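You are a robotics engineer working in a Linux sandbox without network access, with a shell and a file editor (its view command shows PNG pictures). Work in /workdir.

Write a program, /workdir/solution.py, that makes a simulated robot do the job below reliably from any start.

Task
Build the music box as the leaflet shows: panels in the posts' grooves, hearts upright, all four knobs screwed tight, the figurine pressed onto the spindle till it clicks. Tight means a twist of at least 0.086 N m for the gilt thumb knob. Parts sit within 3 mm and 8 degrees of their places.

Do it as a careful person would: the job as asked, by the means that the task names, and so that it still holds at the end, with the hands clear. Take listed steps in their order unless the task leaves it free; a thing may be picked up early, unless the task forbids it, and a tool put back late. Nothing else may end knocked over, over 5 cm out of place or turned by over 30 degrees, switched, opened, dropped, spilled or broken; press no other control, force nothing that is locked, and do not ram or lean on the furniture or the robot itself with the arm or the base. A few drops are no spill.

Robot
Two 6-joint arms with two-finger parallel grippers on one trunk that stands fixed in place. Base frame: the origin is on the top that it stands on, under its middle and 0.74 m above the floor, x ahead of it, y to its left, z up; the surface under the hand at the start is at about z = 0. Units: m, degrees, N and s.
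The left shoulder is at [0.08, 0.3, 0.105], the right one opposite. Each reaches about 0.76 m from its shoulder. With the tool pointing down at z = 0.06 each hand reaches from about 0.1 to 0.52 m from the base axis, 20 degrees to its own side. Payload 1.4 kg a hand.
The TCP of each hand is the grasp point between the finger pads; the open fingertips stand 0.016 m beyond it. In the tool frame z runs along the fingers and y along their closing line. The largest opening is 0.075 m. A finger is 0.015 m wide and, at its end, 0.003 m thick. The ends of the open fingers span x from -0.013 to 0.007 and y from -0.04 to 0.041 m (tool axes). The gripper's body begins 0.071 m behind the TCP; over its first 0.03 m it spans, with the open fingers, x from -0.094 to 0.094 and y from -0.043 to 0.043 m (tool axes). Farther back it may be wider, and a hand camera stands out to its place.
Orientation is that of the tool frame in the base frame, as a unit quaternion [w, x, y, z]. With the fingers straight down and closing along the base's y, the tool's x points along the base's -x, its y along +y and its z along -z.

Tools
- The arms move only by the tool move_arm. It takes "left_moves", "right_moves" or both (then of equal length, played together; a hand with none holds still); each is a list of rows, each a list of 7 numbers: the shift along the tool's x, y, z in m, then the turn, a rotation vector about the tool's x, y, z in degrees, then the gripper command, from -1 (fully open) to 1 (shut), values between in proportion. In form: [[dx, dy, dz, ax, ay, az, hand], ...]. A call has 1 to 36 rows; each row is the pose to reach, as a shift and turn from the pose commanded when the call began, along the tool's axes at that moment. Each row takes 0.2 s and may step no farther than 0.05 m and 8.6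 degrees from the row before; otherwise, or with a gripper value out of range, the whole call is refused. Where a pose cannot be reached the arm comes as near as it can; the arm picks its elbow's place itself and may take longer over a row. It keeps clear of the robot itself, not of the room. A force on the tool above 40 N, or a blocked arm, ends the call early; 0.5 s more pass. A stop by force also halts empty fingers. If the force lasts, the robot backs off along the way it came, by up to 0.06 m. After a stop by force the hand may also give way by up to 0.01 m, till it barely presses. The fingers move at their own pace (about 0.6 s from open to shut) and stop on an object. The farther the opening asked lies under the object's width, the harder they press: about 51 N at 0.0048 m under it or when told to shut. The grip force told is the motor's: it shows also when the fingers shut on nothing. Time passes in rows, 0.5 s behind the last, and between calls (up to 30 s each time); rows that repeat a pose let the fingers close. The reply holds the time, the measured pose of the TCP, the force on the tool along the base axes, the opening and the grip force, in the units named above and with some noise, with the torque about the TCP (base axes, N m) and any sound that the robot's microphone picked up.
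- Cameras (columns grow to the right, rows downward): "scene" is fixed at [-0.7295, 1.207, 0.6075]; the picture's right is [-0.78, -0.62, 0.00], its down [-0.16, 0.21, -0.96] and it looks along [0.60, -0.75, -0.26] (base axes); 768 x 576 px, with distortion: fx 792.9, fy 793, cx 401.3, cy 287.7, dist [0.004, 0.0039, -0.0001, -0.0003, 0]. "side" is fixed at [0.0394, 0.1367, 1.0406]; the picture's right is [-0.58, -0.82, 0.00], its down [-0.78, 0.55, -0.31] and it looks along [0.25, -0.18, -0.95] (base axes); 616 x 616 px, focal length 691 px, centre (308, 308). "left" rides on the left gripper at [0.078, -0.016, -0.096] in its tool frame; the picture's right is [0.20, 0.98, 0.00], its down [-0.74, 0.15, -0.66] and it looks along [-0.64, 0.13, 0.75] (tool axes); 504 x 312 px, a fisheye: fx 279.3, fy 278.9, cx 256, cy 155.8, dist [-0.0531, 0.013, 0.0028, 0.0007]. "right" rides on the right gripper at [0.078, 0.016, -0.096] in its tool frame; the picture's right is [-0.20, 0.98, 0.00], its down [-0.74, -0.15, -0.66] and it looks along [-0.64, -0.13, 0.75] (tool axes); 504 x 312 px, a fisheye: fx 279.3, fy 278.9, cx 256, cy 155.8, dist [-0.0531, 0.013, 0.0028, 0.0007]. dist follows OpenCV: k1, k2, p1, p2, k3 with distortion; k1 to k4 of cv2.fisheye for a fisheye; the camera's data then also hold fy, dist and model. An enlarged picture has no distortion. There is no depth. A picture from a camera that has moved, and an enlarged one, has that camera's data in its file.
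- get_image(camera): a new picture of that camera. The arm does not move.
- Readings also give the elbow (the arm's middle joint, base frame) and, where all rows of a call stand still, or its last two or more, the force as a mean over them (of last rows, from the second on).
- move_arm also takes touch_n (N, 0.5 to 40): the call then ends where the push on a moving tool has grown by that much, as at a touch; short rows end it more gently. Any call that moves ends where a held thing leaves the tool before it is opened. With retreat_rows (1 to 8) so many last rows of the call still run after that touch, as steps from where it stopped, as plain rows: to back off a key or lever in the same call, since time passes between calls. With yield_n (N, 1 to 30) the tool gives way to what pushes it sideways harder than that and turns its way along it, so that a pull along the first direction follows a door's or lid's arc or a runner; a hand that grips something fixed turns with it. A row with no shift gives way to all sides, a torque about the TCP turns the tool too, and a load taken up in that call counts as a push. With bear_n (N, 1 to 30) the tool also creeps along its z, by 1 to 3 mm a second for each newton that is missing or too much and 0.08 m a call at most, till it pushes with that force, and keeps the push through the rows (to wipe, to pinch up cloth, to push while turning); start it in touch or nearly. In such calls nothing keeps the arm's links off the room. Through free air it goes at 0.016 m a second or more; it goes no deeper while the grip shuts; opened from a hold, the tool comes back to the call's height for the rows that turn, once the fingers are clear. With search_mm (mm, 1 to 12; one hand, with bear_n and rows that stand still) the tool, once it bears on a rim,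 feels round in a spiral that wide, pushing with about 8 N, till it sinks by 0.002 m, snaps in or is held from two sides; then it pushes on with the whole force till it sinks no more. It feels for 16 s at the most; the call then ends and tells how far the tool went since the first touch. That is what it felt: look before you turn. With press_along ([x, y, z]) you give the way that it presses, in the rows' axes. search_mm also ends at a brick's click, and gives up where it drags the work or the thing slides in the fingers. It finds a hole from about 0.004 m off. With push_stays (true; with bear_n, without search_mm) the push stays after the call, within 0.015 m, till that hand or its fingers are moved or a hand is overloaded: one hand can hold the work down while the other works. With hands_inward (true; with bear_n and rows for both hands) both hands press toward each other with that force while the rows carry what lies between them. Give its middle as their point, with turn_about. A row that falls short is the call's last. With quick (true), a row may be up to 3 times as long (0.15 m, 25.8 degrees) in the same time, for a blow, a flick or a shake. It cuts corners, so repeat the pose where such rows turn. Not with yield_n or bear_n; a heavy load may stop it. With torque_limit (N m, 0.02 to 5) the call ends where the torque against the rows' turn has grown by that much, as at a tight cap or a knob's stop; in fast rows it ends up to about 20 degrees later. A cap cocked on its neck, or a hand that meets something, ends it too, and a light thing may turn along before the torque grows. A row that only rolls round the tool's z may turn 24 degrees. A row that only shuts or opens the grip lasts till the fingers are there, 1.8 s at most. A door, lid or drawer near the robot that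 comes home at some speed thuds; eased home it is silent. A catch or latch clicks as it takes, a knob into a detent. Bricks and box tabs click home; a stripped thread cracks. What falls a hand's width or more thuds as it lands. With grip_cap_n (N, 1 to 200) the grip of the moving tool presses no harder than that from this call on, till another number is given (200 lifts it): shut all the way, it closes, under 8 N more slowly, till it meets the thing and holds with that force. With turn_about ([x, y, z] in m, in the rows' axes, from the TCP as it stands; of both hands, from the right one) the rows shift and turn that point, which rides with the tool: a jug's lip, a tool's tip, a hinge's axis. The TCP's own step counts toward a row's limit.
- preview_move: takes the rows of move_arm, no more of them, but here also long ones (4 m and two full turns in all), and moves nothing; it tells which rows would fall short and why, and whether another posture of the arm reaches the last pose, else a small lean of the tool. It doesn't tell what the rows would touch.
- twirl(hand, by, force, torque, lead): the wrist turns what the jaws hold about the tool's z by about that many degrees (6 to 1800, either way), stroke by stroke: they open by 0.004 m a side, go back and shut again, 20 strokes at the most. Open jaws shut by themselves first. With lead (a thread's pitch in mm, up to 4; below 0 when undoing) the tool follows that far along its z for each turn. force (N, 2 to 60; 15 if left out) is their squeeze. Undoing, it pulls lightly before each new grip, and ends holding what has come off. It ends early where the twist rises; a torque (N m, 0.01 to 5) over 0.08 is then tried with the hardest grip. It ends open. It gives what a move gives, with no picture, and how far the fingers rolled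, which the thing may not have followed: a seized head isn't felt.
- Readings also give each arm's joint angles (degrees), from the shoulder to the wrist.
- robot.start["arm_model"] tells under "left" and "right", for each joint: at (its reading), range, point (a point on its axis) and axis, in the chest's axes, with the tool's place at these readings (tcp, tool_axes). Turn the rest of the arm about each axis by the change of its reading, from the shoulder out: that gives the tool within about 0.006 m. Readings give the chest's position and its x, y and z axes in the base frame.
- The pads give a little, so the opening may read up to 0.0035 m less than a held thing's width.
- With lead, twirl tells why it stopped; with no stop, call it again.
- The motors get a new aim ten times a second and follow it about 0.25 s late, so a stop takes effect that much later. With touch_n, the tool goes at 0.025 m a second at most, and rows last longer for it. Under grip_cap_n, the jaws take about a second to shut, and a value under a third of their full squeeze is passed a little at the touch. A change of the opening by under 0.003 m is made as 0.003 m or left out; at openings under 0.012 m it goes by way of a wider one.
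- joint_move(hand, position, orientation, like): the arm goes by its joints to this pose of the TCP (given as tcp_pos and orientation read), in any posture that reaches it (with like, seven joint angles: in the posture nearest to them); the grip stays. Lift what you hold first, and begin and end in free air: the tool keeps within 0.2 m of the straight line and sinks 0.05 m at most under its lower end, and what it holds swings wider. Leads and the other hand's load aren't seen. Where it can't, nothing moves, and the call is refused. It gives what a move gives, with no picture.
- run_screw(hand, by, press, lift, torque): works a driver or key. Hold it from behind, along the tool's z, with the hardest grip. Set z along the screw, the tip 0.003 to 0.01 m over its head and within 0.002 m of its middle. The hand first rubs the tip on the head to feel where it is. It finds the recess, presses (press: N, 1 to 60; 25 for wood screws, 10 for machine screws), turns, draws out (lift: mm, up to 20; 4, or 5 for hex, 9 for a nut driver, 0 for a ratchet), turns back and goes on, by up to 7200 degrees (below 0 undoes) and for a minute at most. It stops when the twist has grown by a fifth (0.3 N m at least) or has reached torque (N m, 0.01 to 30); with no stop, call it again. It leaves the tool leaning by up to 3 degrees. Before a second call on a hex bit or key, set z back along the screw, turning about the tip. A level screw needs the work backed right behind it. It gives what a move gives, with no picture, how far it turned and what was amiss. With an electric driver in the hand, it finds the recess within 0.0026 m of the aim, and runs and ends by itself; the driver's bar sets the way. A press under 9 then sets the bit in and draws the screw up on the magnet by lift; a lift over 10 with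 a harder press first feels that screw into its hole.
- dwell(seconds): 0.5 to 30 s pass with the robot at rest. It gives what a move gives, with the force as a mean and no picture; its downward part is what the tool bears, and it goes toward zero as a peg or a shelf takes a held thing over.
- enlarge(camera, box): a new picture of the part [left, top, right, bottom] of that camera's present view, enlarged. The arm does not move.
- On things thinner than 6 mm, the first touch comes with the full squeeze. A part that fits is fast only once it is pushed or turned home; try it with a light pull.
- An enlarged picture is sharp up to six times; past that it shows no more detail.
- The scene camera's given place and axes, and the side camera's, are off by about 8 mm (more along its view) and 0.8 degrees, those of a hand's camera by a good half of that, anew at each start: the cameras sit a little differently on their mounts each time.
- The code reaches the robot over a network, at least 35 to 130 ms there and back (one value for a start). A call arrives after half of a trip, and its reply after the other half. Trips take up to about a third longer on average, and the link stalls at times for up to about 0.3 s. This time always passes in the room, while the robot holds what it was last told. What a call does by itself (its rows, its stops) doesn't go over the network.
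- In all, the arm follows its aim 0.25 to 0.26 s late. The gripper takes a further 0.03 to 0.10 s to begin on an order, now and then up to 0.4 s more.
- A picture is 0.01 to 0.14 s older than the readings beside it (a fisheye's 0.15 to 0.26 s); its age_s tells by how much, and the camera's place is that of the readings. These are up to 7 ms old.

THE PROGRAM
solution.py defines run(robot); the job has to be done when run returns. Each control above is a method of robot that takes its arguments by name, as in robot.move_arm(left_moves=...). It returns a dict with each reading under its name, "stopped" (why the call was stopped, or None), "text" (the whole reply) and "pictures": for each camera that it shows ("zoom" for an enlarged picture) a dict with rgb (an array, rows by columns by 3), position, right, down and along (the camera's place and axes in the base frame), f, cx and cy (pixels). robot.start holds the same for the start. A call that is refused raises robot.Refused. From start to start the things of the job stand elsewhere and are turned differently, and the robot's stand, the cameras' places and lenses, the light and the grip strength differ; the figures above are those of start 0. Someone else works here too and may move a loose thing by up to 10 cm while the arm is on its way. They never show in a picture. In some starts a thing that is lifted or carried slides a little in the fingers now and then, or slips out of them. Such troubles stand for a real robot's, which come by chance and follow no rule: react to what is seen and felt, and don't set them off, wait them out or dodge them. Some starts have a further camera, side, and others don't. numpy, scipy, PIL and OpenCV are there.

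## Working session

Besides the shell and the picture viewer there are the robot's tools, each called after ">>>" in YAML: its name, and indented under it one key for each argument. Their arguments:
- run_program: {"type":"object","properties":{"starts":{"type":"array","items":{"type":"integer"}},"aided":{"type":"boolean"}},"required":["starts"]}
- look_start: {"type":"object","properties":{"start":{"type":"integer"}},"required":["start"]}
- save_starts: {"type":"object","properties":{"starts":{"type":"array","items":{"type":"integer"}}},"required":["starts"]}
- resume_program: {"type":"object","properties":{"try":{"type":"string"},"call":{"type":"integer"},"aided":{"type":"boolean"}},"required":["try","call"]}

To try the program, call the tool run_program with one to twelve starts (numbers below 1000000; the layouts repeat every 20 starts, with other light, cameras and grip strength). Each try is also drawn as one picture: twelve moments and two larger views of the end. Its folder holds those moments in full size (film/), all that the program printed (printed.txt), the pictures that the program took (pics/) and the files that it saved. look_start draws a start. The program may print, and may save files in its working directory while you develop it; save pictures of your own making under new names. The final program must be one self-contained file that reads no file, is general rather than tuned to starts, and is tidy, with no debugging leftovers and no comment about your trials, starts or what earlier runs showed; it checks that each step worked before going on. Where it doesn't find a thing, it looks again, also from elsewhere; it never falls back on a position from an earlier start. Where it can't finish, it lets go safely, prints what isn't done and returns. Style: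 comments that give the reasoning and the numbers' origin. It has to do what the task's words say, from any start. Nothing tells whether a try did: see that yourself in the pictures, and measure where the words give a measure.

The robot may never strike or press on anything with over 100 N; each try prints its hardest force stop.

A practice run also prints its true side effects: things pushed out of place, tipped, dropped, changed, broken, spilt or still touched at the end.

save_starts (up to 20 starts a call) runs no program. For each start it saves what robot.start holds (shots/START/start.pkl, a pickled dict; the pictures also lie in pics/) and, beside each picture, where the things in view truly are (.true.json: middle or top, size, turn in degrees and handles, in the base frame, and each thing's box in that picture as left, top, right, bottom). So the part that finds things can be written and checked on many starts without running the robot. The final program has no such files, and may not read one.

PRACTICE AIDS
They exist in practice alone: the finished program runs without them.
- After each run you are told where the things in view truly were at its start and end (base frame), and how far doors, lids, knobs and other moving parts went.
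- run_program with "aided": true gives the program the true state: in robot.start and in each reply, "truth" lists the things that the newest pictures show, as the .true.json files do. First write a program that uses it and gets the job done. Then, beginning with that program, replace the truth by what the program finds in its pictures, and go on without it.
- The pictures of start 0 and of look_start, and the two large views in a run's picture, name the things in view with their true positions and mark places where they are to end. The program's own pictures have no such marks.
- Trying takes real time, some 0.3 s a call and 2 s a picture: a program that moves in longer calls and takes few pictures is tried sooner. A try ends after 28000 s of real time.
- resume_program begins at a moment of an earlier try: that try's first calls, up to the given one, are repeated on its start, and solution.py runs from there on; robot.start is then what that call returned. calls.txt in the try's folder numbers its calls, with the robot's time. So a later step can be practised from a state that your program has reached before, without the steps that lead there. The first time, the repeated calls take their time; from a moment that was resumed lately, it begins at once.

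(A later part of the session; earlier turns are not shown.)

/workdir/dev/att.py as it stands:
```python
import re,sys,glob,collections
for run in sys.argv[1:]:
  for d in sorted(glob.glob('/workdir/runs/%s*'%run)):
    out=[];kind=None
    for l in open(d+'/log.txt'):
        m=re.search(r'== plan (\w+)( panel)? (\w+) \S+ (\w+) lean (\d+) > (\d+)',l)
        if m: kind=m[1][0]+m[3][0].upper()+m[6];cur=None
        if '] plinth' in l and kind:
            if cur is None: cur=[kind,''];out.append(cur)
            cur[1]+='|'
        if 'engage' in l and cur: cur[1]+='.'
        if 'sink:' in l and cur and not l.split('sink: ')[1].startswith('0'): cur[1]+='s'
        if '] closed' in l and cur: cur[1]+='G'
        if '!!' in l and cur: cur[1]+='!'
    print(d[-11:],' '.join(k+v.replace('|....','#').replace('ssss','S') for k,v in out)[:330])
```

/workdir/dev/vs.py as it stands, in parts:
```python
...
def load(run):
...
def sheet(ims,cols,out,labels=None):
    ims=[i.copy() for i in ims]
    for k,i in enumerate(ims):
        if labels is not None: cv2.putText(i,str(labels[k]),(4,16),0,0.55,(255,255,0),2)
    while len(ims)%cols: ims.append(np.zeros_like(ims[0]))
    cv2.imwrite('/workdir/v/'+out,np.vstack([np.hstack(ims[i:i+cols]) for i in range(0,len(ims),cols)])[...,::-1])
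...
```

>>> run_program:
  starts: [21,32,38,37,56,27]

```text
start 21: the program ran to its end; ended at 1817 s after 881 calls; force stops 0; side effects: none; picture: runs/032_start21/film.png
truly, at the start (base frame, m): musical movement middle [0.332, -0.09, 0.054], turned -167.0 degrees; grooved corner post middle [0.456, 0.174, 0.043], turned -148.0 degrees; grooved corner post middle [0.49, 0.007, 0.043], turned 72.0 degrees; grooved corner post middle [0.197, 0.039, 0.043], turned -90.0 degrees; grooved corner post middle [0.193, 0.003, 0.043], turned 171.0 degrees; long striped panel middle [0.42, 0.34, 0.041], turned -90.0 degrees; long striped panel middle [0.36, 0.34, 0.041], turned -90.0 degrees; short striped panel middle [0.3, 0.34, 0.041], turned -90.0 degrees; short striped panel middle [0.24, 0.34, 0.041], turned -90.0 degrees; music box deck middle [0.42, -0.322, 0.027], turned -24.0 degrees; gilt thumb knob middle [0.27, -0.12, 0.028], turned -90.0 degrees; gilt thumb knob middle [0.27, -0.175, 0.028], turned -90.0 degrees; gilt thumb knob middle [0.27, -0.23, 0.028], turned -90.0 degrees; gilt thumb knob middle [0.27, -0.285, 0.028], turned -90.0 degrees; turntable figurine middle [0.302, -0.34, 0.034], turned 11.0 degrees; rose-print napkin middle [0.29, -0.523, 0.018], its own corners [[0.259, -0.455, 0.001], [0.165, -0.549, 0.003], [0.4, -0.551, 0.001], [0.365, -0.447, 0.002]], 27% lying open
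truly, at the end (base frame, m): musical movement middle [0.345, 0.029, 0.067], turned -91.0 degrees; grooved corner post middle [0.309, 0.078, 0.053], turned -91.0 degrees; grooved corner post middle [0.309, -0.018, 0.053], turned -1.0 degrees; grooved corner post middle [0.382, 0.077, 0.053], turned 179.0 degrees; grooved corner post middle [0.381, -0.019, 0.053], turned 89.0 degrees; long striped panel middle [0.381, 0.029, 0.054], turned 90.0 degrees; long striped panel middle [0.309, 0.029, 0.054], turned 90.0 degrees; short striped panel middle [0.346, 0.077, 0.054], turned 180.0 degrees; short striped panel middle [0.345, -0.019, 0.054], turned 179.0 degrees; music box deck middle [0.345, 0.03, 0.086], turned 89.0 degrees; gilt thumb knob middle [0.382, 0.077, 0.093], turned -118.0 degrees; gilt thumb knob middle [0.31, 0.078, 0.093], turned -14.0 degrees; gilt thumb knob middle [0.381, -0.019, 0.093], turned 6.0 degrees; gilt thumb knob middle [0.309, -0.018, 0.093], turned -124.0 degrees; turntable figurine middle [0.345, 0.029, 0.127], turned -91.0 degrees; rose-print napkin middle [0.29, -0.523, 0.018], its own corners [[0.259, -0.455, 0.001], [0.165, -0.549, 0.003], [0.4, -0.551, 0.001], [0.365, -0.447, 0.002]], 27% lying open
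Setback: the figurine is not seen where it was
The music box is built.

start 32: the program ran to its end; ended at 1661 s after 818 calls; force stops 0; side effects: none; picture: runs/032_start32/film.png
truly, at the start (base frame, m): musical movement middle [0.466, 0.079, 0.054], turned 45.0 degrees; grooved corner post middle [0.31, 0.135, 0.043], turned -59.0 degrees; grooved corner post middle [0.482, -0.026, 0.043], turned 45.0 degrees; grooved corner post middle [0.239, -0.01, 0.043], turned -67.0 degrees; grooved corner post middle [0.264, 0.039, 0.043], turned -178.0 degrees; long striped panel middle [0.42, 0.34, 0.041], turned -90.0 degrees; long striped panel middle [0.36, 0.34, 0.041], turned -90.0 degrees; short striped panel middle [0.3, 0.34, 0.041], turned -90.0 degrees; short striped panel middle [0.24, 0.34, 0.041], turned -90.0 degrees; music box deck middle [0.364, -0.219, 0.027], turned 176.0 degrees; gilt thumb knob middle [0.27, -0.12, 0.028], turned -90.0 degrees; gilt thumb knob middle [0.27, -0.175, 0.028], turned -90.0 degrees; gilt thumb knob middle [0.27, -0.23, 0.028], turned -90.0 degrees; gilt thumb knob middle [0.27, -0.285, 0.028], turned -90.0 degrees; turntable figurine middle [0.293, -0.334, 0.034], turned 75.0 degrees; rose-print napkin middle [0.29, -0.523, 0.018], its own corners [[0.259, -0.455, 0.001], [0.165, -0.549, 0.003], [0.4, -0.551, 0.001], [0.365, -0.447, 0.002]], 27% lying open
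truly, at the end (base frame, m): musical movement middle [0.345, 0.03, 0.067], turned -90.0 degrees; grooved corner post middle [0.309, 0.078, 0.053], turned -90.0 degrees; grooved corner post middle [0.309, -0.018, 0.053], turned 1.0 degrees; grooved corner post middle [0.381, -0.019, 0.053], turned 89.0 degrees; grooved corner post middle [0.382, 0.077, 0.053], turned 179.0 degrees; long striped panel middle [0.381, 0.029, 0.054], turned 90.0 degrees; long striped panel middle [0.309, 0.03, 0.054], turned -90.0 degrees; short striped panel middle [0.345, -0.018, 0.054], turned 180.0 degrees; short striped panel middle [0.345, 0.078, 0.054], turned 180.0 degrees; music box deck middle [0.346, 0.029, 0.086], turned 90.0 degrees; gilt thumb knob middle [0.382, 0.077, 0.093], turned -89.0 degrees; gilt thumb knob middle [0.309, -0.019, 0.093], turned -57.0 degrees; gilt thumb knob middle [0.31, 0.077, 0.093], turned -14.0 degrees; gilt thumb knob middle [0.381, -0.019, 0.093], turned -14.0 degrees; turntable figurine middle [0.345, 0.03, 0.127], turned -90.0 degrees; rose-print napkin middle [0.29, -0.523, 0.018], its own corners [[0.259, -0.455, 0.001], [0.165, -0.549, 0.003], [0.4, -0.551, 0.001], [0.365, -0.447, 0.002]], 27% lying open
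The music box is built.

start 38: the program ran to its end; ended at 1822 s after 867 calls; force stops 0; side effects: none; picture: runs/032_start38/film.png
truly, at the start (base frame, m): musical movement middle [0.315, 0.196, 0.054], turned -157.0 degrees; grooved corner post middle [0.454, 0.079, 0.043], turned -115.0 degrees; grooved corner post middle [0.459, 0.124, 0.043], turned -100.0 degrees; grooved corner post middle [0.223, -0.059, 0.043], turned -101.0 degrees; grooved corner post middle [0.169, -0.035, 0.025], turned 70.0 degrees; long striped panel middle [0.42, 0.34, 0.041], turned -90.0 degrees; long striped panel middle [0.36, 0.34, 0.041], turned -90.0 degrees; short striped panel middle [0.3, 0.34, 0.041], turned -90.0 degrees; short striped panel middle [0.24, 0.34, 0.041], turned -90.0 degrees; music box deck middle [0.415, -0.254, 0.027], turned 18.0 degrees; gilt thumb knob middle [0.27, -0.12, 0.028], turned -90.0 degrees; gilt thumb knob middle [0.27, -0.175, 0.028], turned -90.0 degrees; gilt thumb knob middle [0.27, -0.23, 0.028], turned -90.0 degrees; gilt thumb knob middle [0.27, -0.285, 0.028], turned -90.0 degrees; turntable figurine middle [0.342, -0.416, 0.013], turned -103.0 degrees; rose-print napkin middle [0.29, -0.523, 0.018], its own corners [[0.259, -0.455, 0.001], [0.165, -0.549, 0.003], [0.4, -0.551, 0.001], [0.365, -0.447, 0.002]], 27% lying open
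truly, at the end (base frame, m): musical movement middle [0.345, 0.03, 0.067], turned -91.0 degrees; grooved corner post middle [0.382, 0.078, 0.053], turned 179.0 degrees; grooved corner post middle [0.309, 0.078, 0.053], turned -91.0 degrees; grooved corner post middle [0.308, -0.018, 0.053], turned 0.0 degrees; grooved corner post middle [0.38, -0.019, 0.053], turned 89.0 degrees; long striped panel middle [0.308, 0.03, 0.054], turned 89.0 degrees; long striped panel middle [0.381, 0.029, 0.054], turned -91.0 degrees; short striped panel middle [0.344, -0.018, 0.054], turned 179.0 degrees; short striped panel middle [0.346, 0.078, 0.054], turned 179.0 degrees; music box deck middle [0.345, 0.03, 0.086], turned 89.0 degrees; gilt thumb knob middle [0.31, 0.078, 0.093], turned -27.0 degrees; gilt thumb knob middle [0.381, -0.019, 0.093], turned 175.0 degrees; gilt thumb knob middle [0.309, -0.018, 0.093], turned -142.0 degrees; gilt thumb knob middle [0.382, 0.077, 0.093], turned 4.0 degrees; turntable figurine middle [0.345, 0.03, 0.127], turned 88.0 degrees; rose-print napkin middle [0.29, -0.523, 0.018], its own corners [[0.259, -0.455, 0.001], [0.165, -0.549, 0.003], [0.4, -0.551, 0.001], [0.365, -0.447, 0.002]], 27% lying open
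Setback: the knob has come off its rod
Setback: the figurine is not seen where it was
Setback: the figurine is not seen in its place
The music box is built.

start 37: the program ran to its end; ended at 1758 s after 872 calls; force stops 0; side effects: none; picture: runs/032_start37/film.png
truly, at the start (base frame, m): musical movement middle [0.386, -0.232, 0.054], turned 141.0 degrees; grooved corner post middle [0.34, -0.025, 0.043], turned 5.0 degrees; grooved corner post middle [0.432, 0.002, 0.043], turned -97.0 degrees; grooved corner post middle [0.085, -0.157, 0.01], turned -85.0 degrees; grooved corner post middle [0.186, -0.091, 0.043], turned 91.0 degrees; long striped panel middle [0.37, 0.19, 0.041], turned -90.0 degrees; long striped panel middle [0.31, 0.19, 0.041], turned -90.0 degrees; short striped panel middle [0.25, 0.19, 0.041], turned -90.0 degrees; short striped panel middle [0.19, 0.19, 0.041], turned -90.0 degrees; music box deck middle [0.386, -0.38, 0.027], turned 60.0 degrees; gilt thumb knob middle [0.22, -0.27, 0.028], turned -90.0 degrees; gilt thumb knob middle [0.22, -0.325, 0.028], turned -90.0 degrees; gilt thumb knob middle [0.22, -0.38, 0.028], turned -90.0 degrees; gilt thumb knob middle [0.22, -0.435, 0.028], turned -90.0 degrees; turntable figurine middle [0.259, -0.548, 0.026], turned -130.0 degrees; music box plinth middle [0.295, -0.12, 0.055], turned -90.0 degrees
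truly, at the end (base frame, m): musical movement middle [0.295, -0.119, 0.067], turned -90.0 degrees; grooved corner post middle [0.259, -0.167, 0.053], turned 0.0 degrees; grooved corner post middle [0.259, -0.071, 0.053], turned -90.0 degrees; grooved corner post middle [0.331, -0.168, 0.053], turned 180.0 degrees; grooved corner post middle [0.331, -0.072, 0.053], turned 179.0 degrees; long striped panel middle [0.259, -0.119, 0.054], turned -90.0 degrees; long striped panel middle [0.331, -0.12, 0.054], turned -90.0 degrees; short striped panel middle [0.295, -0.071, 0.054], turned 179.0 degrees; short striped panel middle [0.295, -0.167, 0.054], turned 179.0 degrees; music box deck middle [0.295, -0.12, 0.086], turned 89.0 degrees; gilt thumb knob middle [0.331, -0.072, 0.093], turned -122.0 degrees; gilt thumb knob middle [0.259, -0.167, 0.093], turned 62.0 degrees; gilt thumb knob middle [0.331, -0.168, 0.093], turned 55.0 degrees; gilt thumb knob middle [0.259, -0.071, 0.093], turned 133.0 degrees; turntable figurine middle [0.295, -0.119, 0.127], turned 88.0 degrees; pink baby t-shirt middle [0.218, 0.426, 0.034], its own corners (two of the hem, then the upper outer ends) [[0.17, 0.387, 0.002], [0.201, 0.404, 0.002], [0.298, 0.375, 0.006], [0.181, 0.516, 0.001]], the middle of its top edge [0.298, 0.469, 0.008], 23% lying open
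Setback: the right arm stopped: it fell short
Setback: the figurine is not seen where it was
Setback: the figurine has shifted in the fingers
Setback: the figurine is not seen where it was
The music box is built.

start 56: the program ran to its end; ended at 1609 s after 779 calls; force stops 0; side effects: none; picture: runs/032_start56/film.png
truly, at the start (base frame, m): musical movement middle [0.388, 0.171, 0.054], turned -93.0 degrees; grooved corner post middle [0.338, 0.185, 0.043], turned 5.0 degrees; grooved corner post middle [0.478, -0.025, 0.043], turned -158.0 degrees; grooved corner post middle [0.153, 0.156, 0.01], turned -84.0 degrees; grooved corner post middle [0.263, -0.075, 0.043], turned 44.0 degrees; long striped panel middle [0.42, 0.29, 0.041], turned -90.0 degrees; long striped panel middle [0.36, 0.29, 0.041], turned -90.0 degrees; short striped panel middle [0.3, 0.29, 0.041], turned -90.0 degrees; short striped panel middle [0.24, 0.29, 0.041], turned -90.0 degrees; music box deck middle [0.431, -0.273, 0.027], turned 8.0 degrees; gilt thumb knob middle [0.27, -0.17, 0.028], turned -90.0 degrees; gilt thumb knob middle [0.27, -0.225, 0.028], turned -90.0 degrees; gilt thumb knob middle [0.27, -0.28, 0.028], turned -90.0 degrees; gilt thumb knob middle [0.27, -0.335, 0.028], turned -90.0 degrees; turntable figurine middle [0.287, -0.382, 0.034], turned 15.0 degrees; pink baby t-shirt middle [0.268, 0.526, 0.034], its own corners (two of the hem, then the upper outer ends) [[0.22, 0.487, 0.002], [0.251, 0.504, 0.002], [0.348, 0.475, 0.006], [0.231, 0.616, 0.001]], the middle of its top edge [0.348, 0.569, 0.008], 23% lying open
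truly, at the end (base frame, m): musical movement middle [0.345, -0.02, 0.067], turned -91.0 degrees; grooved corner post middle [0.38, -0.069, 0.053], turned 89.0 degrees; grooved corner post middle [0.31, 0.028, 0.053], turned -89.0 degrees; grooved corner post middle [0.382, 0.027, 0.053], turned -91.0 degrees; grooved corner post middle [0.308, -0.068, 0.053], turned -1.0 degrees; long striped panel middle [0.309, -0.02, 0.054], turned -91.0 degrees; long striped panel middle [0.381, -0.021, 0.054], turned -91.0 degrees; short striped panel middle [0.344, -0.069, 0.054], turned -1.0 degrees; short striped panel middle [0.346, 0.028, 0.054], turned -1.0 degrees; music box deck middle [0.345, -0.02, 0.086], turned 89.0 degrees; gilt thumb knob middle [0.309, -0.068, 0.093], turned 34.0 degrees; gilt thumb knob middle [0.382, 0.027, 0.093], turned 28.0 degrees; gilt thumb knob middle [0.31, 0.028, 0.093], turned 52.0 degrees; gilt thumb knob middle [0.381, -0.069, 0.093], turned 61.0 degrees; turntable figurine middle [0.345, -0.02, 0.127], turned -91.0 degrees; pink baby t-shirt middle [0.268, 0.526, 0.034], its own corners (two of the hem, then the upper outer ends) [[0.22, 0.487, 0.002], [0.251, 0.504, 0.002], [0.348, 0.475, 0.006], [0.231, 0.616, 0.001]], the middle of its top edge [0.348, 0.569, 0.008], 23% lying open
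The music box is built.

start 27: the program ran to its end; ended at 1433 s after 664 calls; force stops 0; side effects: none; picture: runs/032_start27/film.png
truly, at the start (base frame, m): musical movement middle [0.488, 0.003, 0.054], turned -102.0 degrees; grooved corner post middle [0.294, 0.039, 0.043], turned -100.0 degrees; grooved corner post middle [0.473, -0.106, 0.043], turned 135.0 degrees; grooved corner post middle [0.251, -0.057, 0.043], turned 31.0 degrees; grooved corner post middle [0.22, -0.147, 0.043], turned -120.0 degrees; long striped panel middle [0.42, 0.14, 0.041], turned -90.0 degrees; long striped panel middle [0.36, 0.14, 0.041], turned -90.0 degrees; short striped panel middle [0.3, 0.14, 0.041], turned -90.0 degrees; short striped panel middle [0.24, 0.14, 0.041], turned -90.0 degrees; music box deck middle [0.481, -0.476, 0.027], turned -164.0 degrees; gilt thumb knob middle [0.27, -0.32, 0.028], turned -90.0 degrees; gilt thumb knob middle [0.27, -0.375, 0.028], turned -90.0 degrees; gilt thumb knob middle [0.27, -0.43, 0.028], turned -90.0 degrees; gilt thumb knob middle [0.27, -0.485, 0.028], turned -90.0 degrees; turntable figurine middle [0.305, -0.642, 0.013], turned 88.0 degrees; music box plinth middle [0.345, -0.17, 0.055], turned -90.0 degrees
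truly, at the end (base frame, m): musical movement middle [0.345, -0.17, 0.067], turned -90.0 degrees; grooved corner post middle [0.309, -0.121, 0.053], turned -90.0 degrees; grooved corner post middle [0.381, -0.218, 0.053], turned 89.0 degrees; grooved corner post middle [0.308, -0.218, 0.053], turned 0.0 degrees; grooved corner post middle [0.381, -0.122, 0.053], turned 180.0 degrees; long striped panel middle [0.381, -0.17, 0.054], turned -90.0 degrees; long striped panel middle [0.309, -0.17, 0.054], turned -91.0 degrees; short striped panel middle [0.344, -0.218, 0.054], turned 180.0 degrees; short striped panel middle [0.345, -0.122, 0.054], turned 179.0 degrees; music box deck middle [0.345, -0.17, 0.086], turned -91.0 degrees; gilt thumb knob middle [0.382, -0.122, 0.093], turned 30.0 degrees; gilt thumb knob middle [0.381, -0.218, 0.093], turned 40.0 degrees; gilt thumb knob middle [0.31, -0.122, 0.093], turned 125.0 degrees; gilt thumb knob middle [0.309, -0.217, 0.093], turned 76.0 degrees; turntable figurine middle [0.345, -0.17, 0.127], turned 90.0 degrees; pink baby t-shirt middle [0.268, 0.376, 0.034], its own corners (two of the hem, then the upper outer ends) [[0.22, 0.337, 0.002], [0.251, 0.354, 0.002], [0.348, 0.325, 0.006], [0.231, 0.466, 0.001]], the middle of its top edge [0.348, 0.419, 0.008], 23% lying open
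The music box is built.
```

```bash
cd /workdir
python3 dev/att.py 032; python3 - <<'EOF'
import json,glob
for s in range(20):
    seen=set()
    for f in glob.glob('/workdir/shots/%d/pics/*.true.json'%s):
        for x in json.load(open(f))['things']:
            if 'post' in x['name'] and x.get('tilt',0)>3 and tuple(x['centre']) not in seen:
                seen.add(tuple(x['centre'])); print(s,{k:v for k,v in x.items() if k not in('box','name')})
EOF
```

```text
032_start21 mR14|.. pR30|.S pL20|.SGs pR41#|.. pR20|.Ss lL23|.S lL31|.S sL23|. sL23#|.S dR23|.ss kR15|.. kR14|. kL24|.. kL14#|.. fL15|.
032_start27 mR22|.. pR10|.SG pR10|.SGs pR10|.SGs pR10|.S lR39|... lR29|. sR17|. sR25|. dR7|. kR15|. kR14|. kR14|. kR14|. fR7|.
032_start32 mL14|..s pR20|.sss pL10|.SGs pL20|.SGsss pL20|.SGs lL15#|.S lL23|.S sL16#|. sL22|.. dR23|.ss kR14|. kR25|. kR24|. kL13|. fL15|.
032_start37 mR8|. pR10|. pR20|.ss pR10|..|! pR10|.s pR20|.s lL22|. lR31# sR23#|. sR23|.s dR8|.SG kR14|. kR15|. kR14|. kR14|. fR15|.
032_start38 mR30|. pL10|.S pL20|.SGss pL20|.s pL20|.. lL15|. lL14|. sL9|.s sL22|...s dR15|.sss kR15|. kR15|.. kL14|. kR24|.! fL15|.!
032_start56 mL7|..s pR10|. pR20|..SGs pL20|..SGs pL30|..ss lL14|..S lL21|..s sL15|.S sL23|.S dR15|.s kR15|. kR15|. kR14|.. kR25|. fL15|..
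4 {'centre': [0.167, -0.021, 0.02], 'size': [0.02, 0.02, 0.05], 'yaw': -93.0, 'tilt': 63, 'foot_top_z': [0.0, 0.04]}
5 {'centre': [0.136, 0.028, 0.01], 'size': [0.02, 0.02, 0.05], 'yaw': 84.0, 'tilt': 90, 'foot_top_z': [0.0, 0.02]}
6 {'centre': [0.134, 0.19, 0.01], 'size': [0.02, 0.02, 0.05], 'yaw': -82.0, 'tilt': 90, 'foot_top_z': [0.0, 0.02]}
10 {'centre': [0.144, -0.155, 0.01], 'size': [0.02, 0.02, 0.05], 'yaw': -56.0, 'tilt': 90, 'foot_top_z': [0.0, 0.02]}
16 {'centre': [0.153, 0.156, 0.01], 'size': [0.02, 0.02, 0.05], 'yaw': -84.0, 'tilt': 90, 'foot_top_z': [0.0, 0.02]}
17 {'centre': [0.085, -0.157, 0.01], 'size': [0.02, 0.02, 0.05], 'yaw': -85.0, 'tilt': 90, 'foot_top_z': [0.0, 0.02]}
```

```bash
cd /workdir; for s in 37 56; do echo == $s; grep -n "plan post\|found post\|seen\|trouble" runs/032_start$s/log.txt | head -32 | cut -c1-130; done; ls runs/032_start37; ls start0/pics
```

```text
== 37
8:[15] found post 0.59 [45.2 95.4 42.7]
9:[15] found post 0.57 [137.2 122.2  42.8]
10:[15] found post 0.72 [-210.1  -36.2   10. ]
11:[15] found post 0.59 [-108.8   29.2   42.7]
31:[20] seen 0.56 [-0.6 -0.2 -0.4 -0.2  0.1 -0.3]
33:[20] == plan post right 0.3 seat lean 10 > 10 t=112
39:[22] == plan post right 0.3 seat lean 10 > 10 t=127
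50:[25] seen 0.54 [-0.3  0.5  0.8 -0.1  0.1 -0.5]
52:[25] == plan post right 0.6 seat lean 20 > 20 t=152
58:[27] == plan post right 0.4 seat lean 21 > 20 t=163
71:[30] seen 0.51 [-0.4  0.2  0.7 -0.2 -0.1 -0.5]
73:[30] == plan post right 10.3 regrip lean 1 > 0 t=193
79:[32] == plan post right 10.3 regrip lean 0 > 1 t=206
82:[33] == plan post left 6.3 regrip lean 40 > 50 t=223
88:[35] == plan post left 5.5 regrip lean 40 > 50 t=242
91:[36] == plan post right 0.2 seat lean 10 > 10 t=255
97:[38] == plan post right 0.7 seat lean 10 > 10 t=283
116:[42] !! trouble Trouble('the right arm stopped: it fell short')
117:[42] == plan post right 0.6 seat lean 13 > 10 t=328
129:[45] seen 0.56 [-0.2  0.1  0.1 -0.1 -0.3 -0. ]
131:[45] == plan post right 0.6 seat lean 20 > 20 t=366
137:[47] == plan post right 0.4 seat lean 20 > 20 t=376
149:[50] seen 0.56 [ 0.5 -0.1  0.1  0.  -0.2 -0.4]
169:[55] seen 0.48 [-0.3  0.3  0.7  0.9 -0.   0.4]
193:[60] seen 0.39 [ 0.4 -0.4  0.8 -0.8 -0.   0.7]
222:[67] seen 0.41 [-0.4  0.1  1.1 -0.2  0.7 -0.5]
243:[72] seen 0.40 [-0.4  0.1  1.1 -0.5  0.5 -0.7]
263:[79] seen 0.44 [ 1.  -0.6  2.3 -2.4 -0.   0. ]
269:[81] seen 0.48 [ 0.7 -0.4 -0.2 -0.  -0.1 -0.3]
294:[86] seen 0.72 [ 0.1  0.7 -0.2 -1.8 -0.1 -4.8]
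299:[87] seen 0.49 [-0.2  1.1  0.3  0.2 -1.3 -1.9]
325:[92] seen 0.71 [-0.2  0.1 -0.1 -1.5  0.1  0.2]
== 56
9:[19] found post 0.48 [-81.5 -54.8  42.6]
10:[19] found post 0.54 [133.3  -4.8  42.7]
11:[19] found post 0.63 [-191.4  176.2    9.9]
12:[19] found post 0.55 [ -6.7 205.1  42.8]
35:[24] seen 0.56 [-0.4 -0.3 -0.4 -0.   0.  -0.1]
37:[24] == plan post right 0.5 seat lean 10 > 10 t=136
43:[26] == plan post right 0.4 seat lean 10 > 10 t=157
54:[29] seen 0.47 [ 1.6  0.1  0.1  0.  -1.1 -1.3]
56:[29] == plan post right 0.6 seat lean 20 > 20 t=180
62:[31] == plan post right 0.4 seat lean 20 > 20 t=192
74:[36] seen 0.60 [  0.7   1.    2.7  -0.2   0.1 -16.9]
81:[38] seen 0.54 [ 1.   0.6 -0.1 -0.2 -0.2 -1.2]
83:[38] == plan post left 10.6 regrip lean 2 > 0 t=259
89:[40] == plan post left 10.6 regrip lean 0 > 0 t=278
92:[41] == plan post left 6.6 regrip lean 40 > 50 t=290
98:[43] == plan post left 5.8 regrip lean 40 > 50 t=302
101:[44] == plan post left 0.6 seat lean 20 > 20 t=316
107:[46] == plan post left 0.4 seat lean 20 > 20 t=329
119:[51] seen 0.63 [ 0.7 -0.   2.7 -0.1 -0.  -8.5]
126:[53] seen 0.59 [ 0.3  0.3  0.2  0.  -0.1 -0.6]
128:[53] == plan post left 1.3 seat lean 30 > 30 t=388
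134:[55] == plan post left 0.9 seat lean 30 > 30 t=397
148:[58] seen 0.56 [-0.5  0.   0.2 -0.2 -0.  -0.1]
174:[65] seen 0.57 [-0.8 -1.   0.5 -0.3  0.5  0.4]
195:[70] seen 0.34 [ 0.5  0.1  2.1 -0.1 -0.4  0. ]
196:[72] seen 0.50 [ 0.7 -0.4  0.6 -0.4 -0.4 -0. ]
220:[79] seen 0.51 [ 1.4  0.7  0.4  0.3  0.2 -0.5]
243:[86] seen 0.52 [ 1.1 -0.6  0.8 -0.   0.  -0. ]
260:[91] seen 0.49 [ 0.2  0.3  0.1 -0.1 -0.   0.2]
286:[96] seen 0.64 [-0.5  0.9  0.  -1.5 -0.3  1.6]
291:[97] seen 0.47 [ 0.3  0.   0.4  0.8 -1.4  3.9]
317:[102] seen 0.68 [-0.8  0.6  0.3 -1.7 -0.3 -2. ]
calls.txt
film
film.png
lead.txt
log.txt
pics
printed.txt
solution.py
state104.pkl
state120.pkl
state134.pkl
state203.pkl
state226.pkl
state257.pkl
state285.pkl
state319.pkl
state349.pkl
state35.pkl
state387.pkl
state456.pkl
state536.pkl
state55.pkl
state610.pkl
state700.pkl
state716.pkl
state725.pkl
state745.pkl
state762.pkl
state772.pkl
state787.pkl
state80.pkl
state803.pkl
state818.pkl
state831.pkl
state844.pkl
views.pkl
000_left.json
000_left.png
000_right.json
000_right.png
000_scene.json
000_scene.png
000_side.json
000_side.png
```

```bash
cd /workdir/dev; python3 - <<'EOF'
from vs import *
L=load('032_start37')
ims=[L[k].rgb for k in (21,22,25,30,31,32,34,35,36,37,38,45)]
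sheet(ims,4,'a.png',[21,22,25,30,31,32,34,35,36,37,38,45])
EOF
```

```text
(no output)
```

View /workdir/v/a.png

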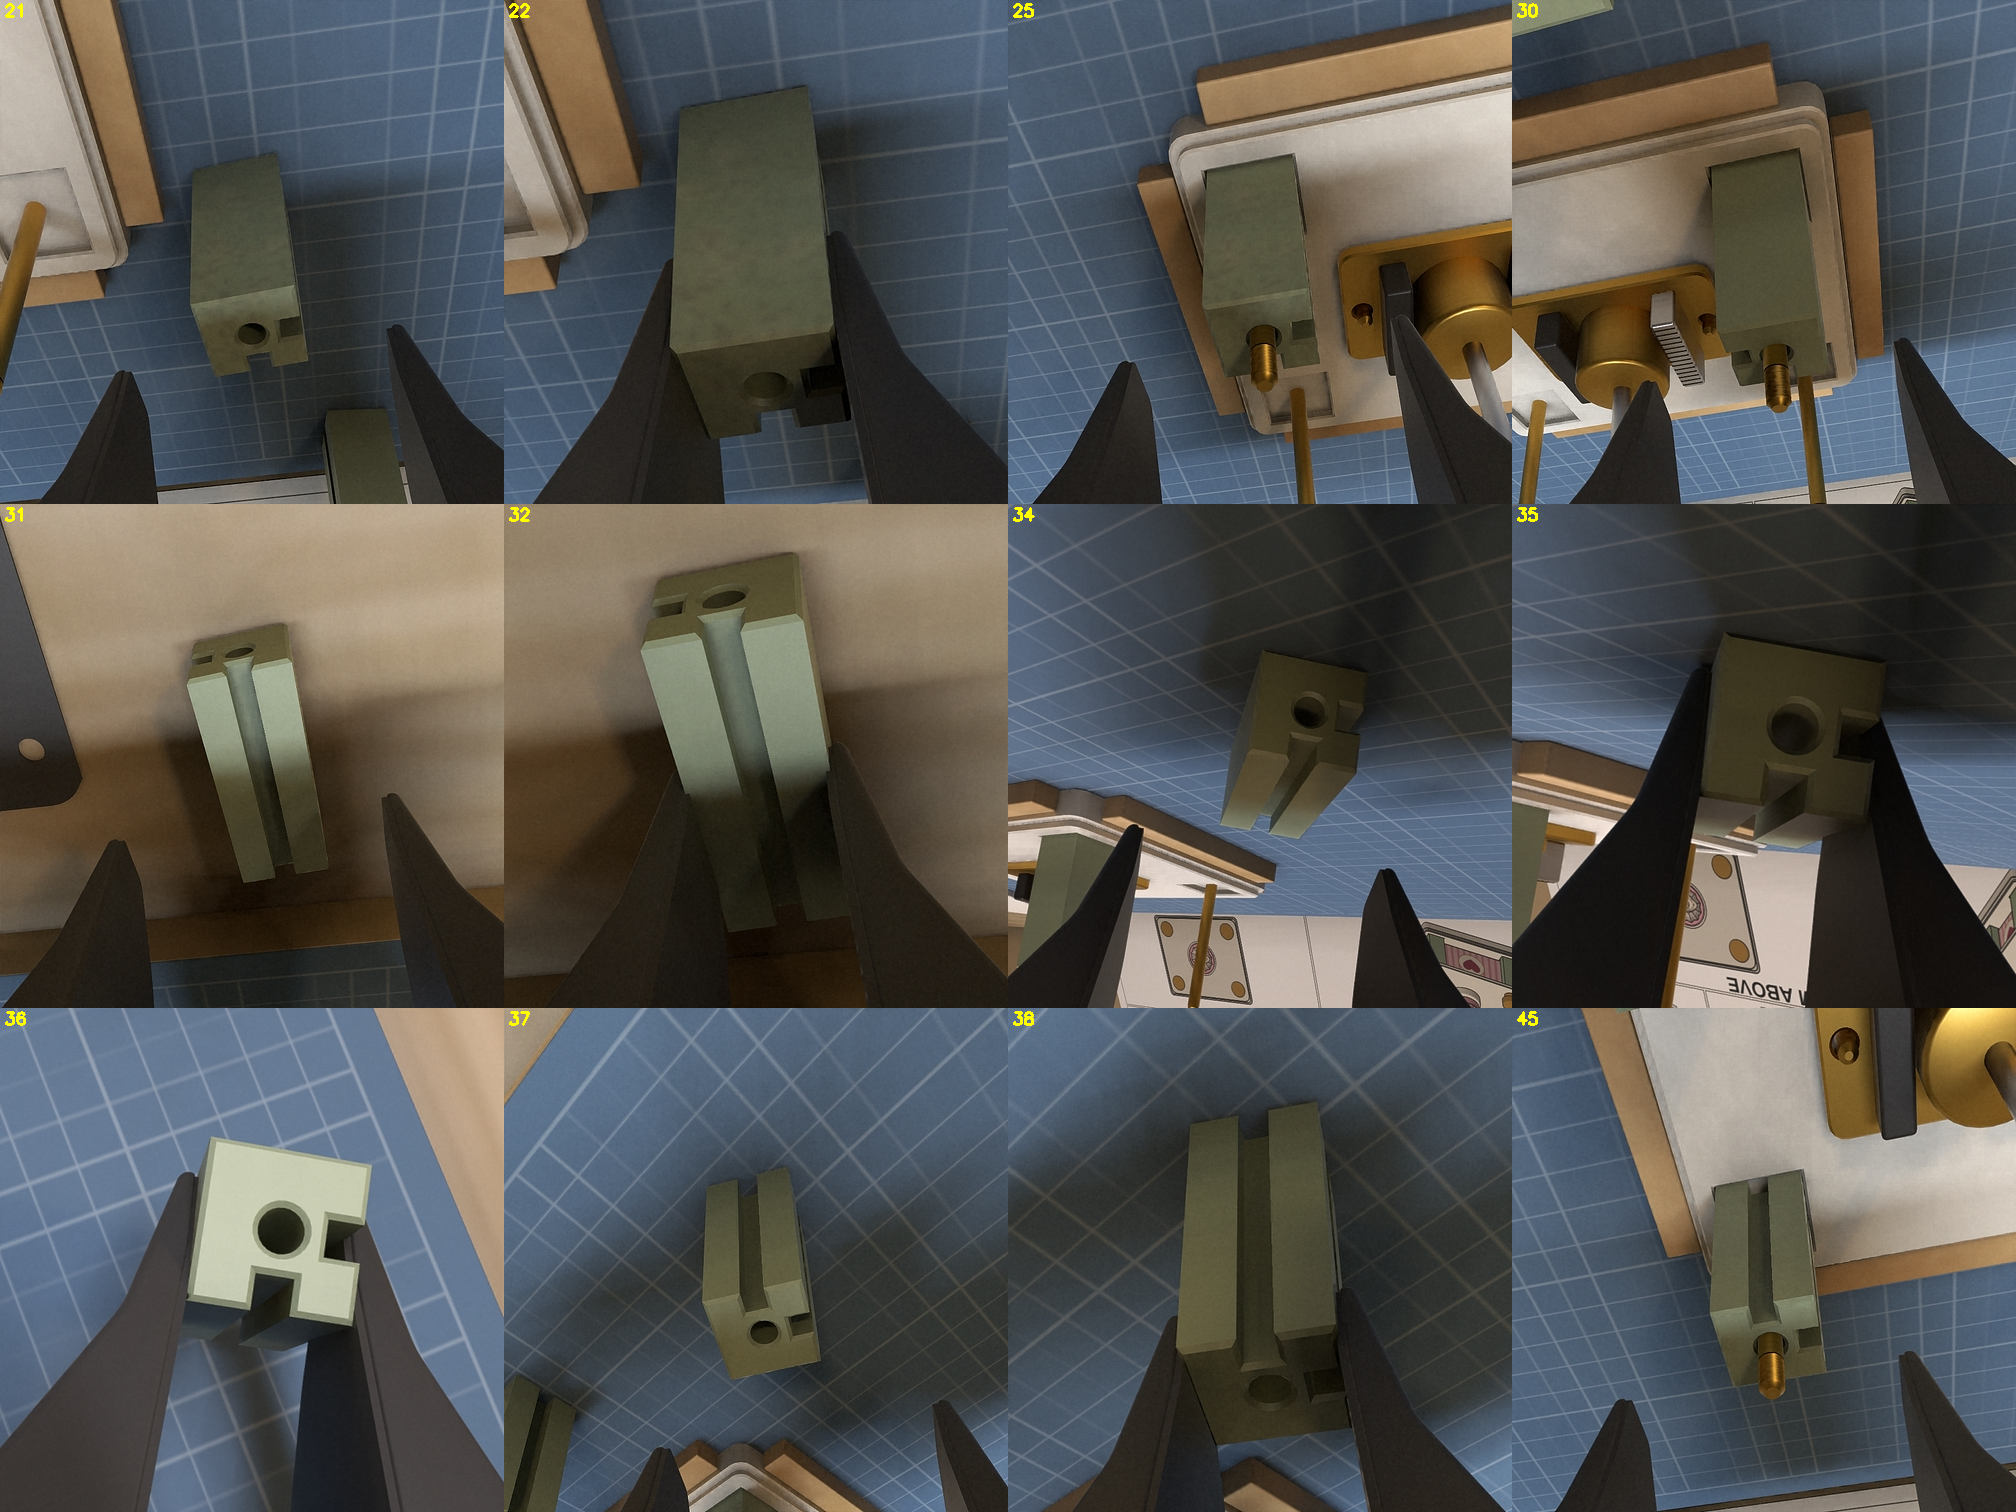

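```bash
cd /workdir/dev; python3 - <<'EOF'
from vs import *
L=load('032_start37');M=load('032_start56')
def c(v,x,y,h): return cv2.resize(v.rgb[max(y-h,0):max(y-h,0)+2*h,x-h:x+h],(600,600),interpolation=cv2.INTER_CUBIC)
def g(im): 
    im=im.astype(float);return np.uint8(np.clip(255*(im/np.percentile(im,95))**0.8,0,255))
ims=[c(L[22],255,370,110),c(L[27],252,370,110),c(L[38],255,370,110),c(L[21],250,320,70),c(L[37],260,310,70),c(L[32],255,390,110)]
sheet([g(i) for i in ims],3,'a.png',['22 upright top','27 upright top','38 turned','21 upright','37 turned','32 far end'])
EOF
```

```text
(no output)
```

View /workdir/v/a.png

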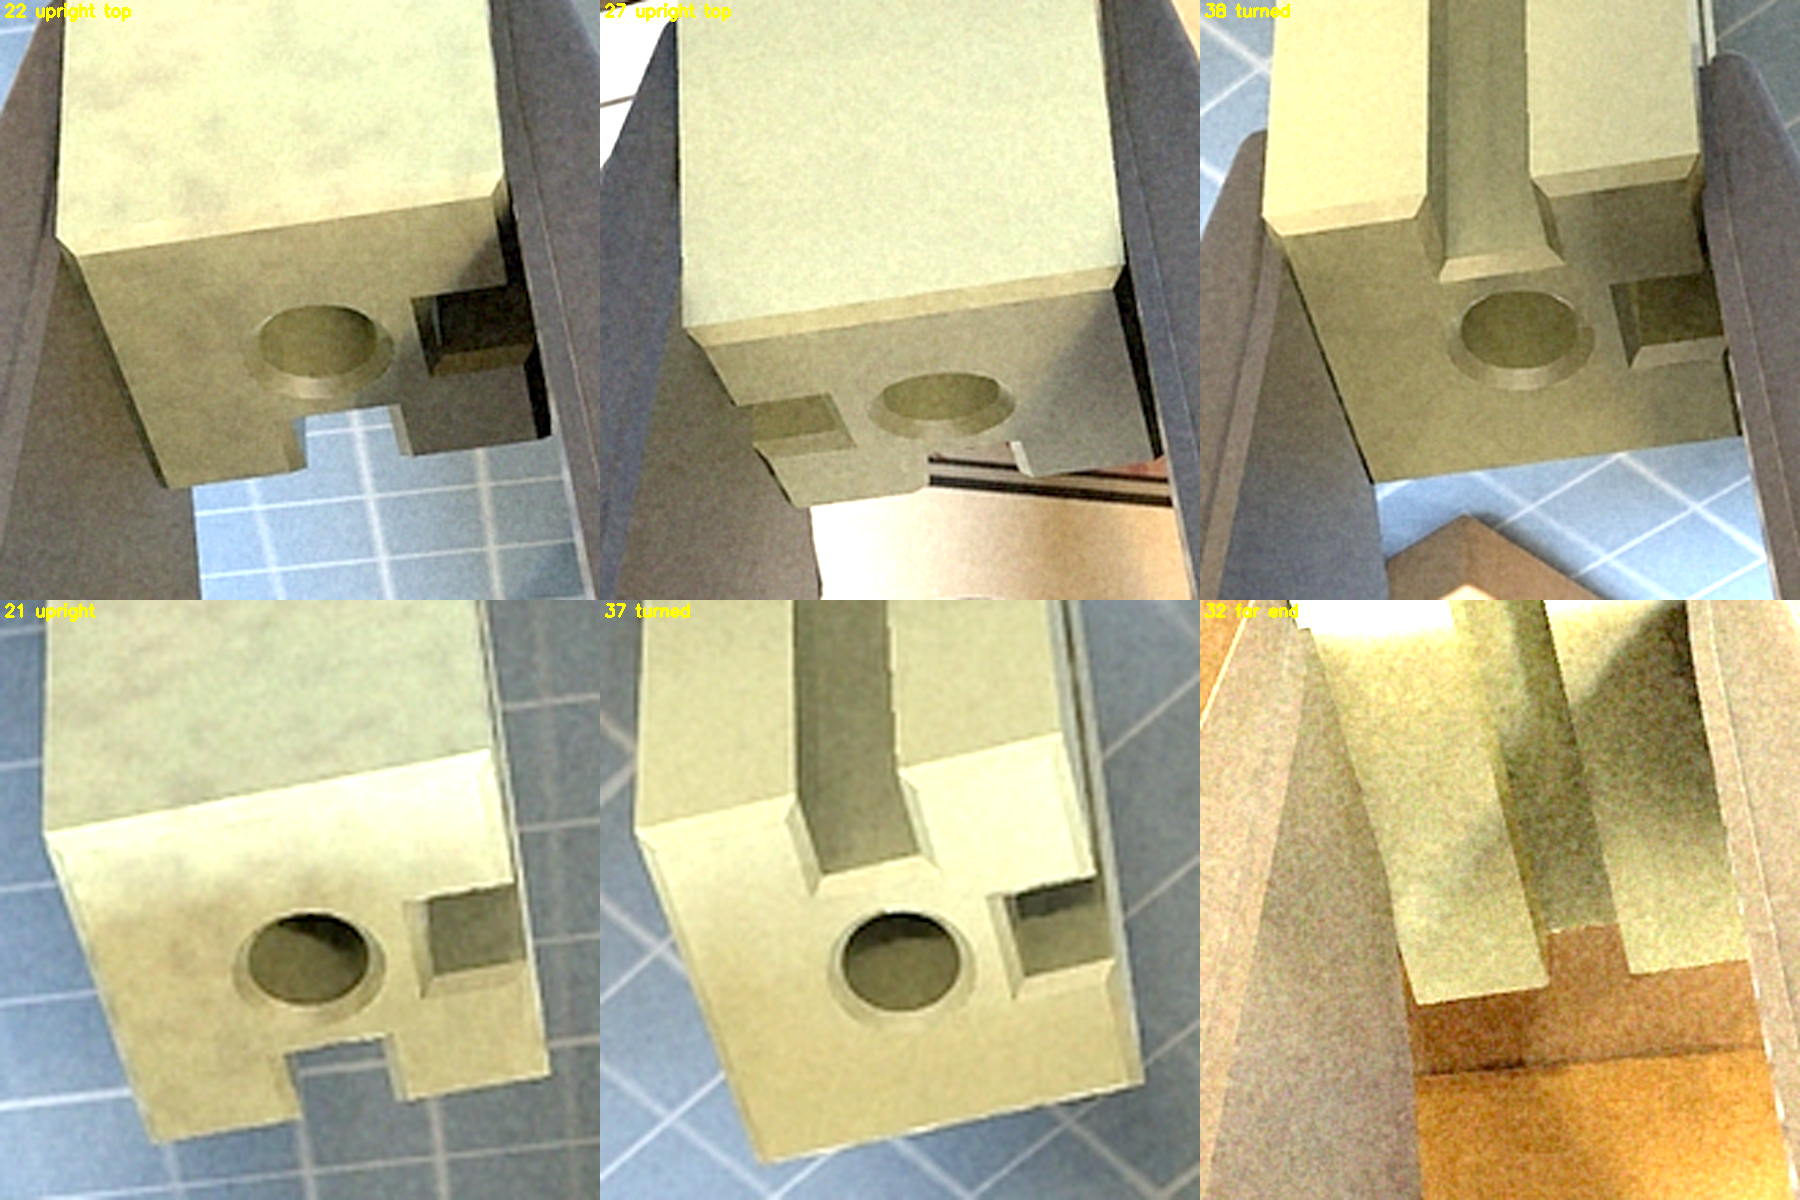

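```bash
cd /workdir/dev; cat st.py; python3 - <<'EOF'
import pickle,glob,numpy as np
np.set_printoptions(precision=2,suppress=True)
for run in ('032_start37','032_start56','027_start24','030_start45','030_start46','030_start50','030_start36'):
    fs=sorted(glob.glob('/workdir/runs/%s/state*.pkl'%run),key=lambda f:int(f.split('state')[-1][:-4]))
    d=pickle.load(open(fs[0],'rb'))
    ks=[i for i,p in enumerate(d['parts']) if p[0]=='post' and abs(p[1][2,2])<.9]
    last=None;print(run)
    for f in fs:
        d=pickle.load(open(f,'rb'))
        for k in ks:
            p=d['parts'][k];T=p[1];s=(p[0],(T[:3,3]+T[:3,2]*.025).round(3).tolist(),T[:3,2].round(2).tolist(),p[2])
            if s!=last: print('  ',f.split('/')[-1],s)
            last=s
        if ks and d['parts'][ks[0]][2] is not None: break
EOF
cat /workdir/runs/030_start45/printed.txt | head -5; cat /workdir/shots/17/pics/000_side.true.json | head -c 1500
```

```text
# load a saved state offline
from vs import *
class R0:
    Refused=KeyError
    def __init__(s,st): s.start=st
def state(run,n):
    st=pickle.load(open('/workdir/runs/%s/state%d.pkl'%(run,n),'rb'))['start']
    steps=seats_in_order();c=DEV.load(R0(st),steps,run,n)
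    return c,steps
032_start37
   state35.pkl ('post', [-0.21, -0.036, 0.01], [1.0, 0.09, -0.0], None)
   state120.pkl ('post', [-0.073, 0.155, 0.028], [-0.7, 0.71, 0.0], None)
   state134.pkl ('post', [-0.104, 0.124, 0.043], [-0.0, -0.0, 1.0], None)
   state203.pkl ('post', [0.035, -0.048, 0.053], [-0.0, -0.0, 1.0], 2)
032_start56
   state40.pkl ('post', [-0.191, 0.176, 0.01], [0.99, 0.11, 0.01], None)
   state145.pkl ('post', [0.108, 0.167, 0.028], [0.26, 0.97, 0.0], None)
   state160.pkl ('post', [-0.087, 0.15, 0.043], [0.0, -0.0, 1.0], None)
   state197.pkl ('post', [0.036, 0.048, 0.053], [-0.0, -0.0, 1.0], 1)
027_start24
   state34.pkl ('post', [-0.178, 0.049, 0.02], [-0.89, 0.05, -0.45], None)
   state85.pkl ('post', [-0.036, -0.047, 0.053], [0.0, -0.0, -1.0], 3)
030_start45
   state41.pkl ('post', [-0.209, 0.098, 0.01], [1.0, -0.09, 0.01], None)
   state57.pkl ('post', [0.101, -0.083, 0.043], [0.0, 0.0, 1.0], None)
   state212.pkl ('post', [0.037, -0.048, 0.053], [-0.0, 0.0, 1.0], 2)
030_start46
   state35.pkl ('post', [-0.21, 0.159, 0.011], [0.99, 0.14, -0.01], None)
   state176.pkl ('post', [-0.211, 0.16, 0.011], [0.99, 0.15, -0.01], None)
   state189.pkl ('post', [-0.053, 0.183, 0.028], [0.97, 0.26, 0.0], None)
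   state204.pkl ('post', [0.103, -0.147, 0.043], [0.0, -0.0, -1.0], None)
   state233.pkl ('post', [0.036, -0.048, 0.053], [-0.0, -0.0, 1.0], 2)
030_start50
   state34.pkl ('post', [-0.201, -0.085, 0.01], [-0.83, -0.56, 0.01], None)
   state168.pkl ('post', [-0.03, 0.157, 0.028], [-0.71, -0.71, 0.0], None)
   state182.pkl ('post', [0.103, -0.372, 0.043], [-0.0, -0.0, 1.0], None)
   state220.pkl ('post', [0.036, -0.047, 0.053], [0.0, 0.0, 1.0], 2)
030_start36
   state40.pkl ('post', [-0.191, 0.176, 0.01], [0.99, 0.11, 0.01], None)
   state126.pkl ('post', [-0.11, 0.113, 0.028], [1.0, -0.0, 0.0], None)
   state128.pkl ('post', [-0.11, 0.113, 0.028], [1.0, -0.0, -0.01], None)
   state136.pkl ('post', [-0.11, 0.113, 0.028], [1.0, -0.0, -0.0], None)
   state140.pkl ('post', [-0.11, 0.113, 0.028], [1.0, -0.0, -0.01], None)
   state142.pkl ('post', [-0.11, 0.113, 0.028], [1.0, 0.0, -0.0], None)
   state144.pkl ('post', [-0.11, 0.113, 0.028], [1.0, -0.0, -0.01], None)
   state218.pkl ('post', [0.036, 0.048, 0.053], [-0.0, -0.0, 1.0], 1)
Setback: the right arm stopped: stopped in row 8 (right hand): the held thing left the tool; the commanded pose is now the measured one
Setback: the short panel does not go in
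Setback: the knob is not seen where it was
The music box is built.
{"time_s": 0.0, "things": [{"name": "musical movement", "centre": [0.386, -0.232, 0.054], "size": [0.06, 0.038, 0.071], "yaw": 141.0, "tilt": 0, "foot_top_z": [0.018, 0.089], "box": [311, 225, 332, 259]}, {"name": "grooved corner post", "centre": [0.34, -0.025, 0.043], "size": [0.02, 0.02, 0.05], "yaw": 5.0, "tilt": 0, "foot_top_z": [0.018, 0.068], "box": [240, 312, 258, 337]}, {"name": "grooved corner post", "centre": [0.432, 0.002, 0.043], "size": [0.02, 0.02, 0.05], "yaw": -97.0, "tilt": 0, "foot_top_z": [0.018, 0.068], "box": [195, 284, 214, 309]}, {"name": "grooved corner post", "centre": [0.085, -0.157, 0.01], "size": [0.02, 0.02, 0.05], "yaw": -85.0, "tilt": 90, "foot_top_z": [0.0, 0.02], "box": [388, 375, 419, 405]}, {"name": "grooved corner post", "centre": [0.186, -0.091, 0.043], "size": [0.02, 0.02, 0.05], "yaw": 91.0, "tilt": 0, "foot_top_z": [0.018, 0.068], "box": [328, 353, 345, 378]}, {"name": "long striped panel", "centre": [0.37, 0.19, 0.041], "size": [0.084, 0.004, 0.046], "yaw": -90.0, "tilt": 0, "foot_top_z": [0.018, 0.064], "box": [112, 370, 160, 409]}, {"name": "long striped panel", "centre": [0.31, 0.19, 0.041], "size": [0.084, 0.004, 0.046], "yaw": -90.0, "tilt": 0, "foot_top_z": [0.018, 0.064], "box": [133, 397, 181, 436]}, {"name": "short striped panel", "centre": [0.25, 0.19, 0.041], "size": [0.06, 0.004, 0.046], "yaw": -90.0, "tilt": 0, "foot_top_z": [0.018, 0.064], "box": [161, 430, 197, 460]}, {"name": "short striped panel", "centre": [0.19, 0.19
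```

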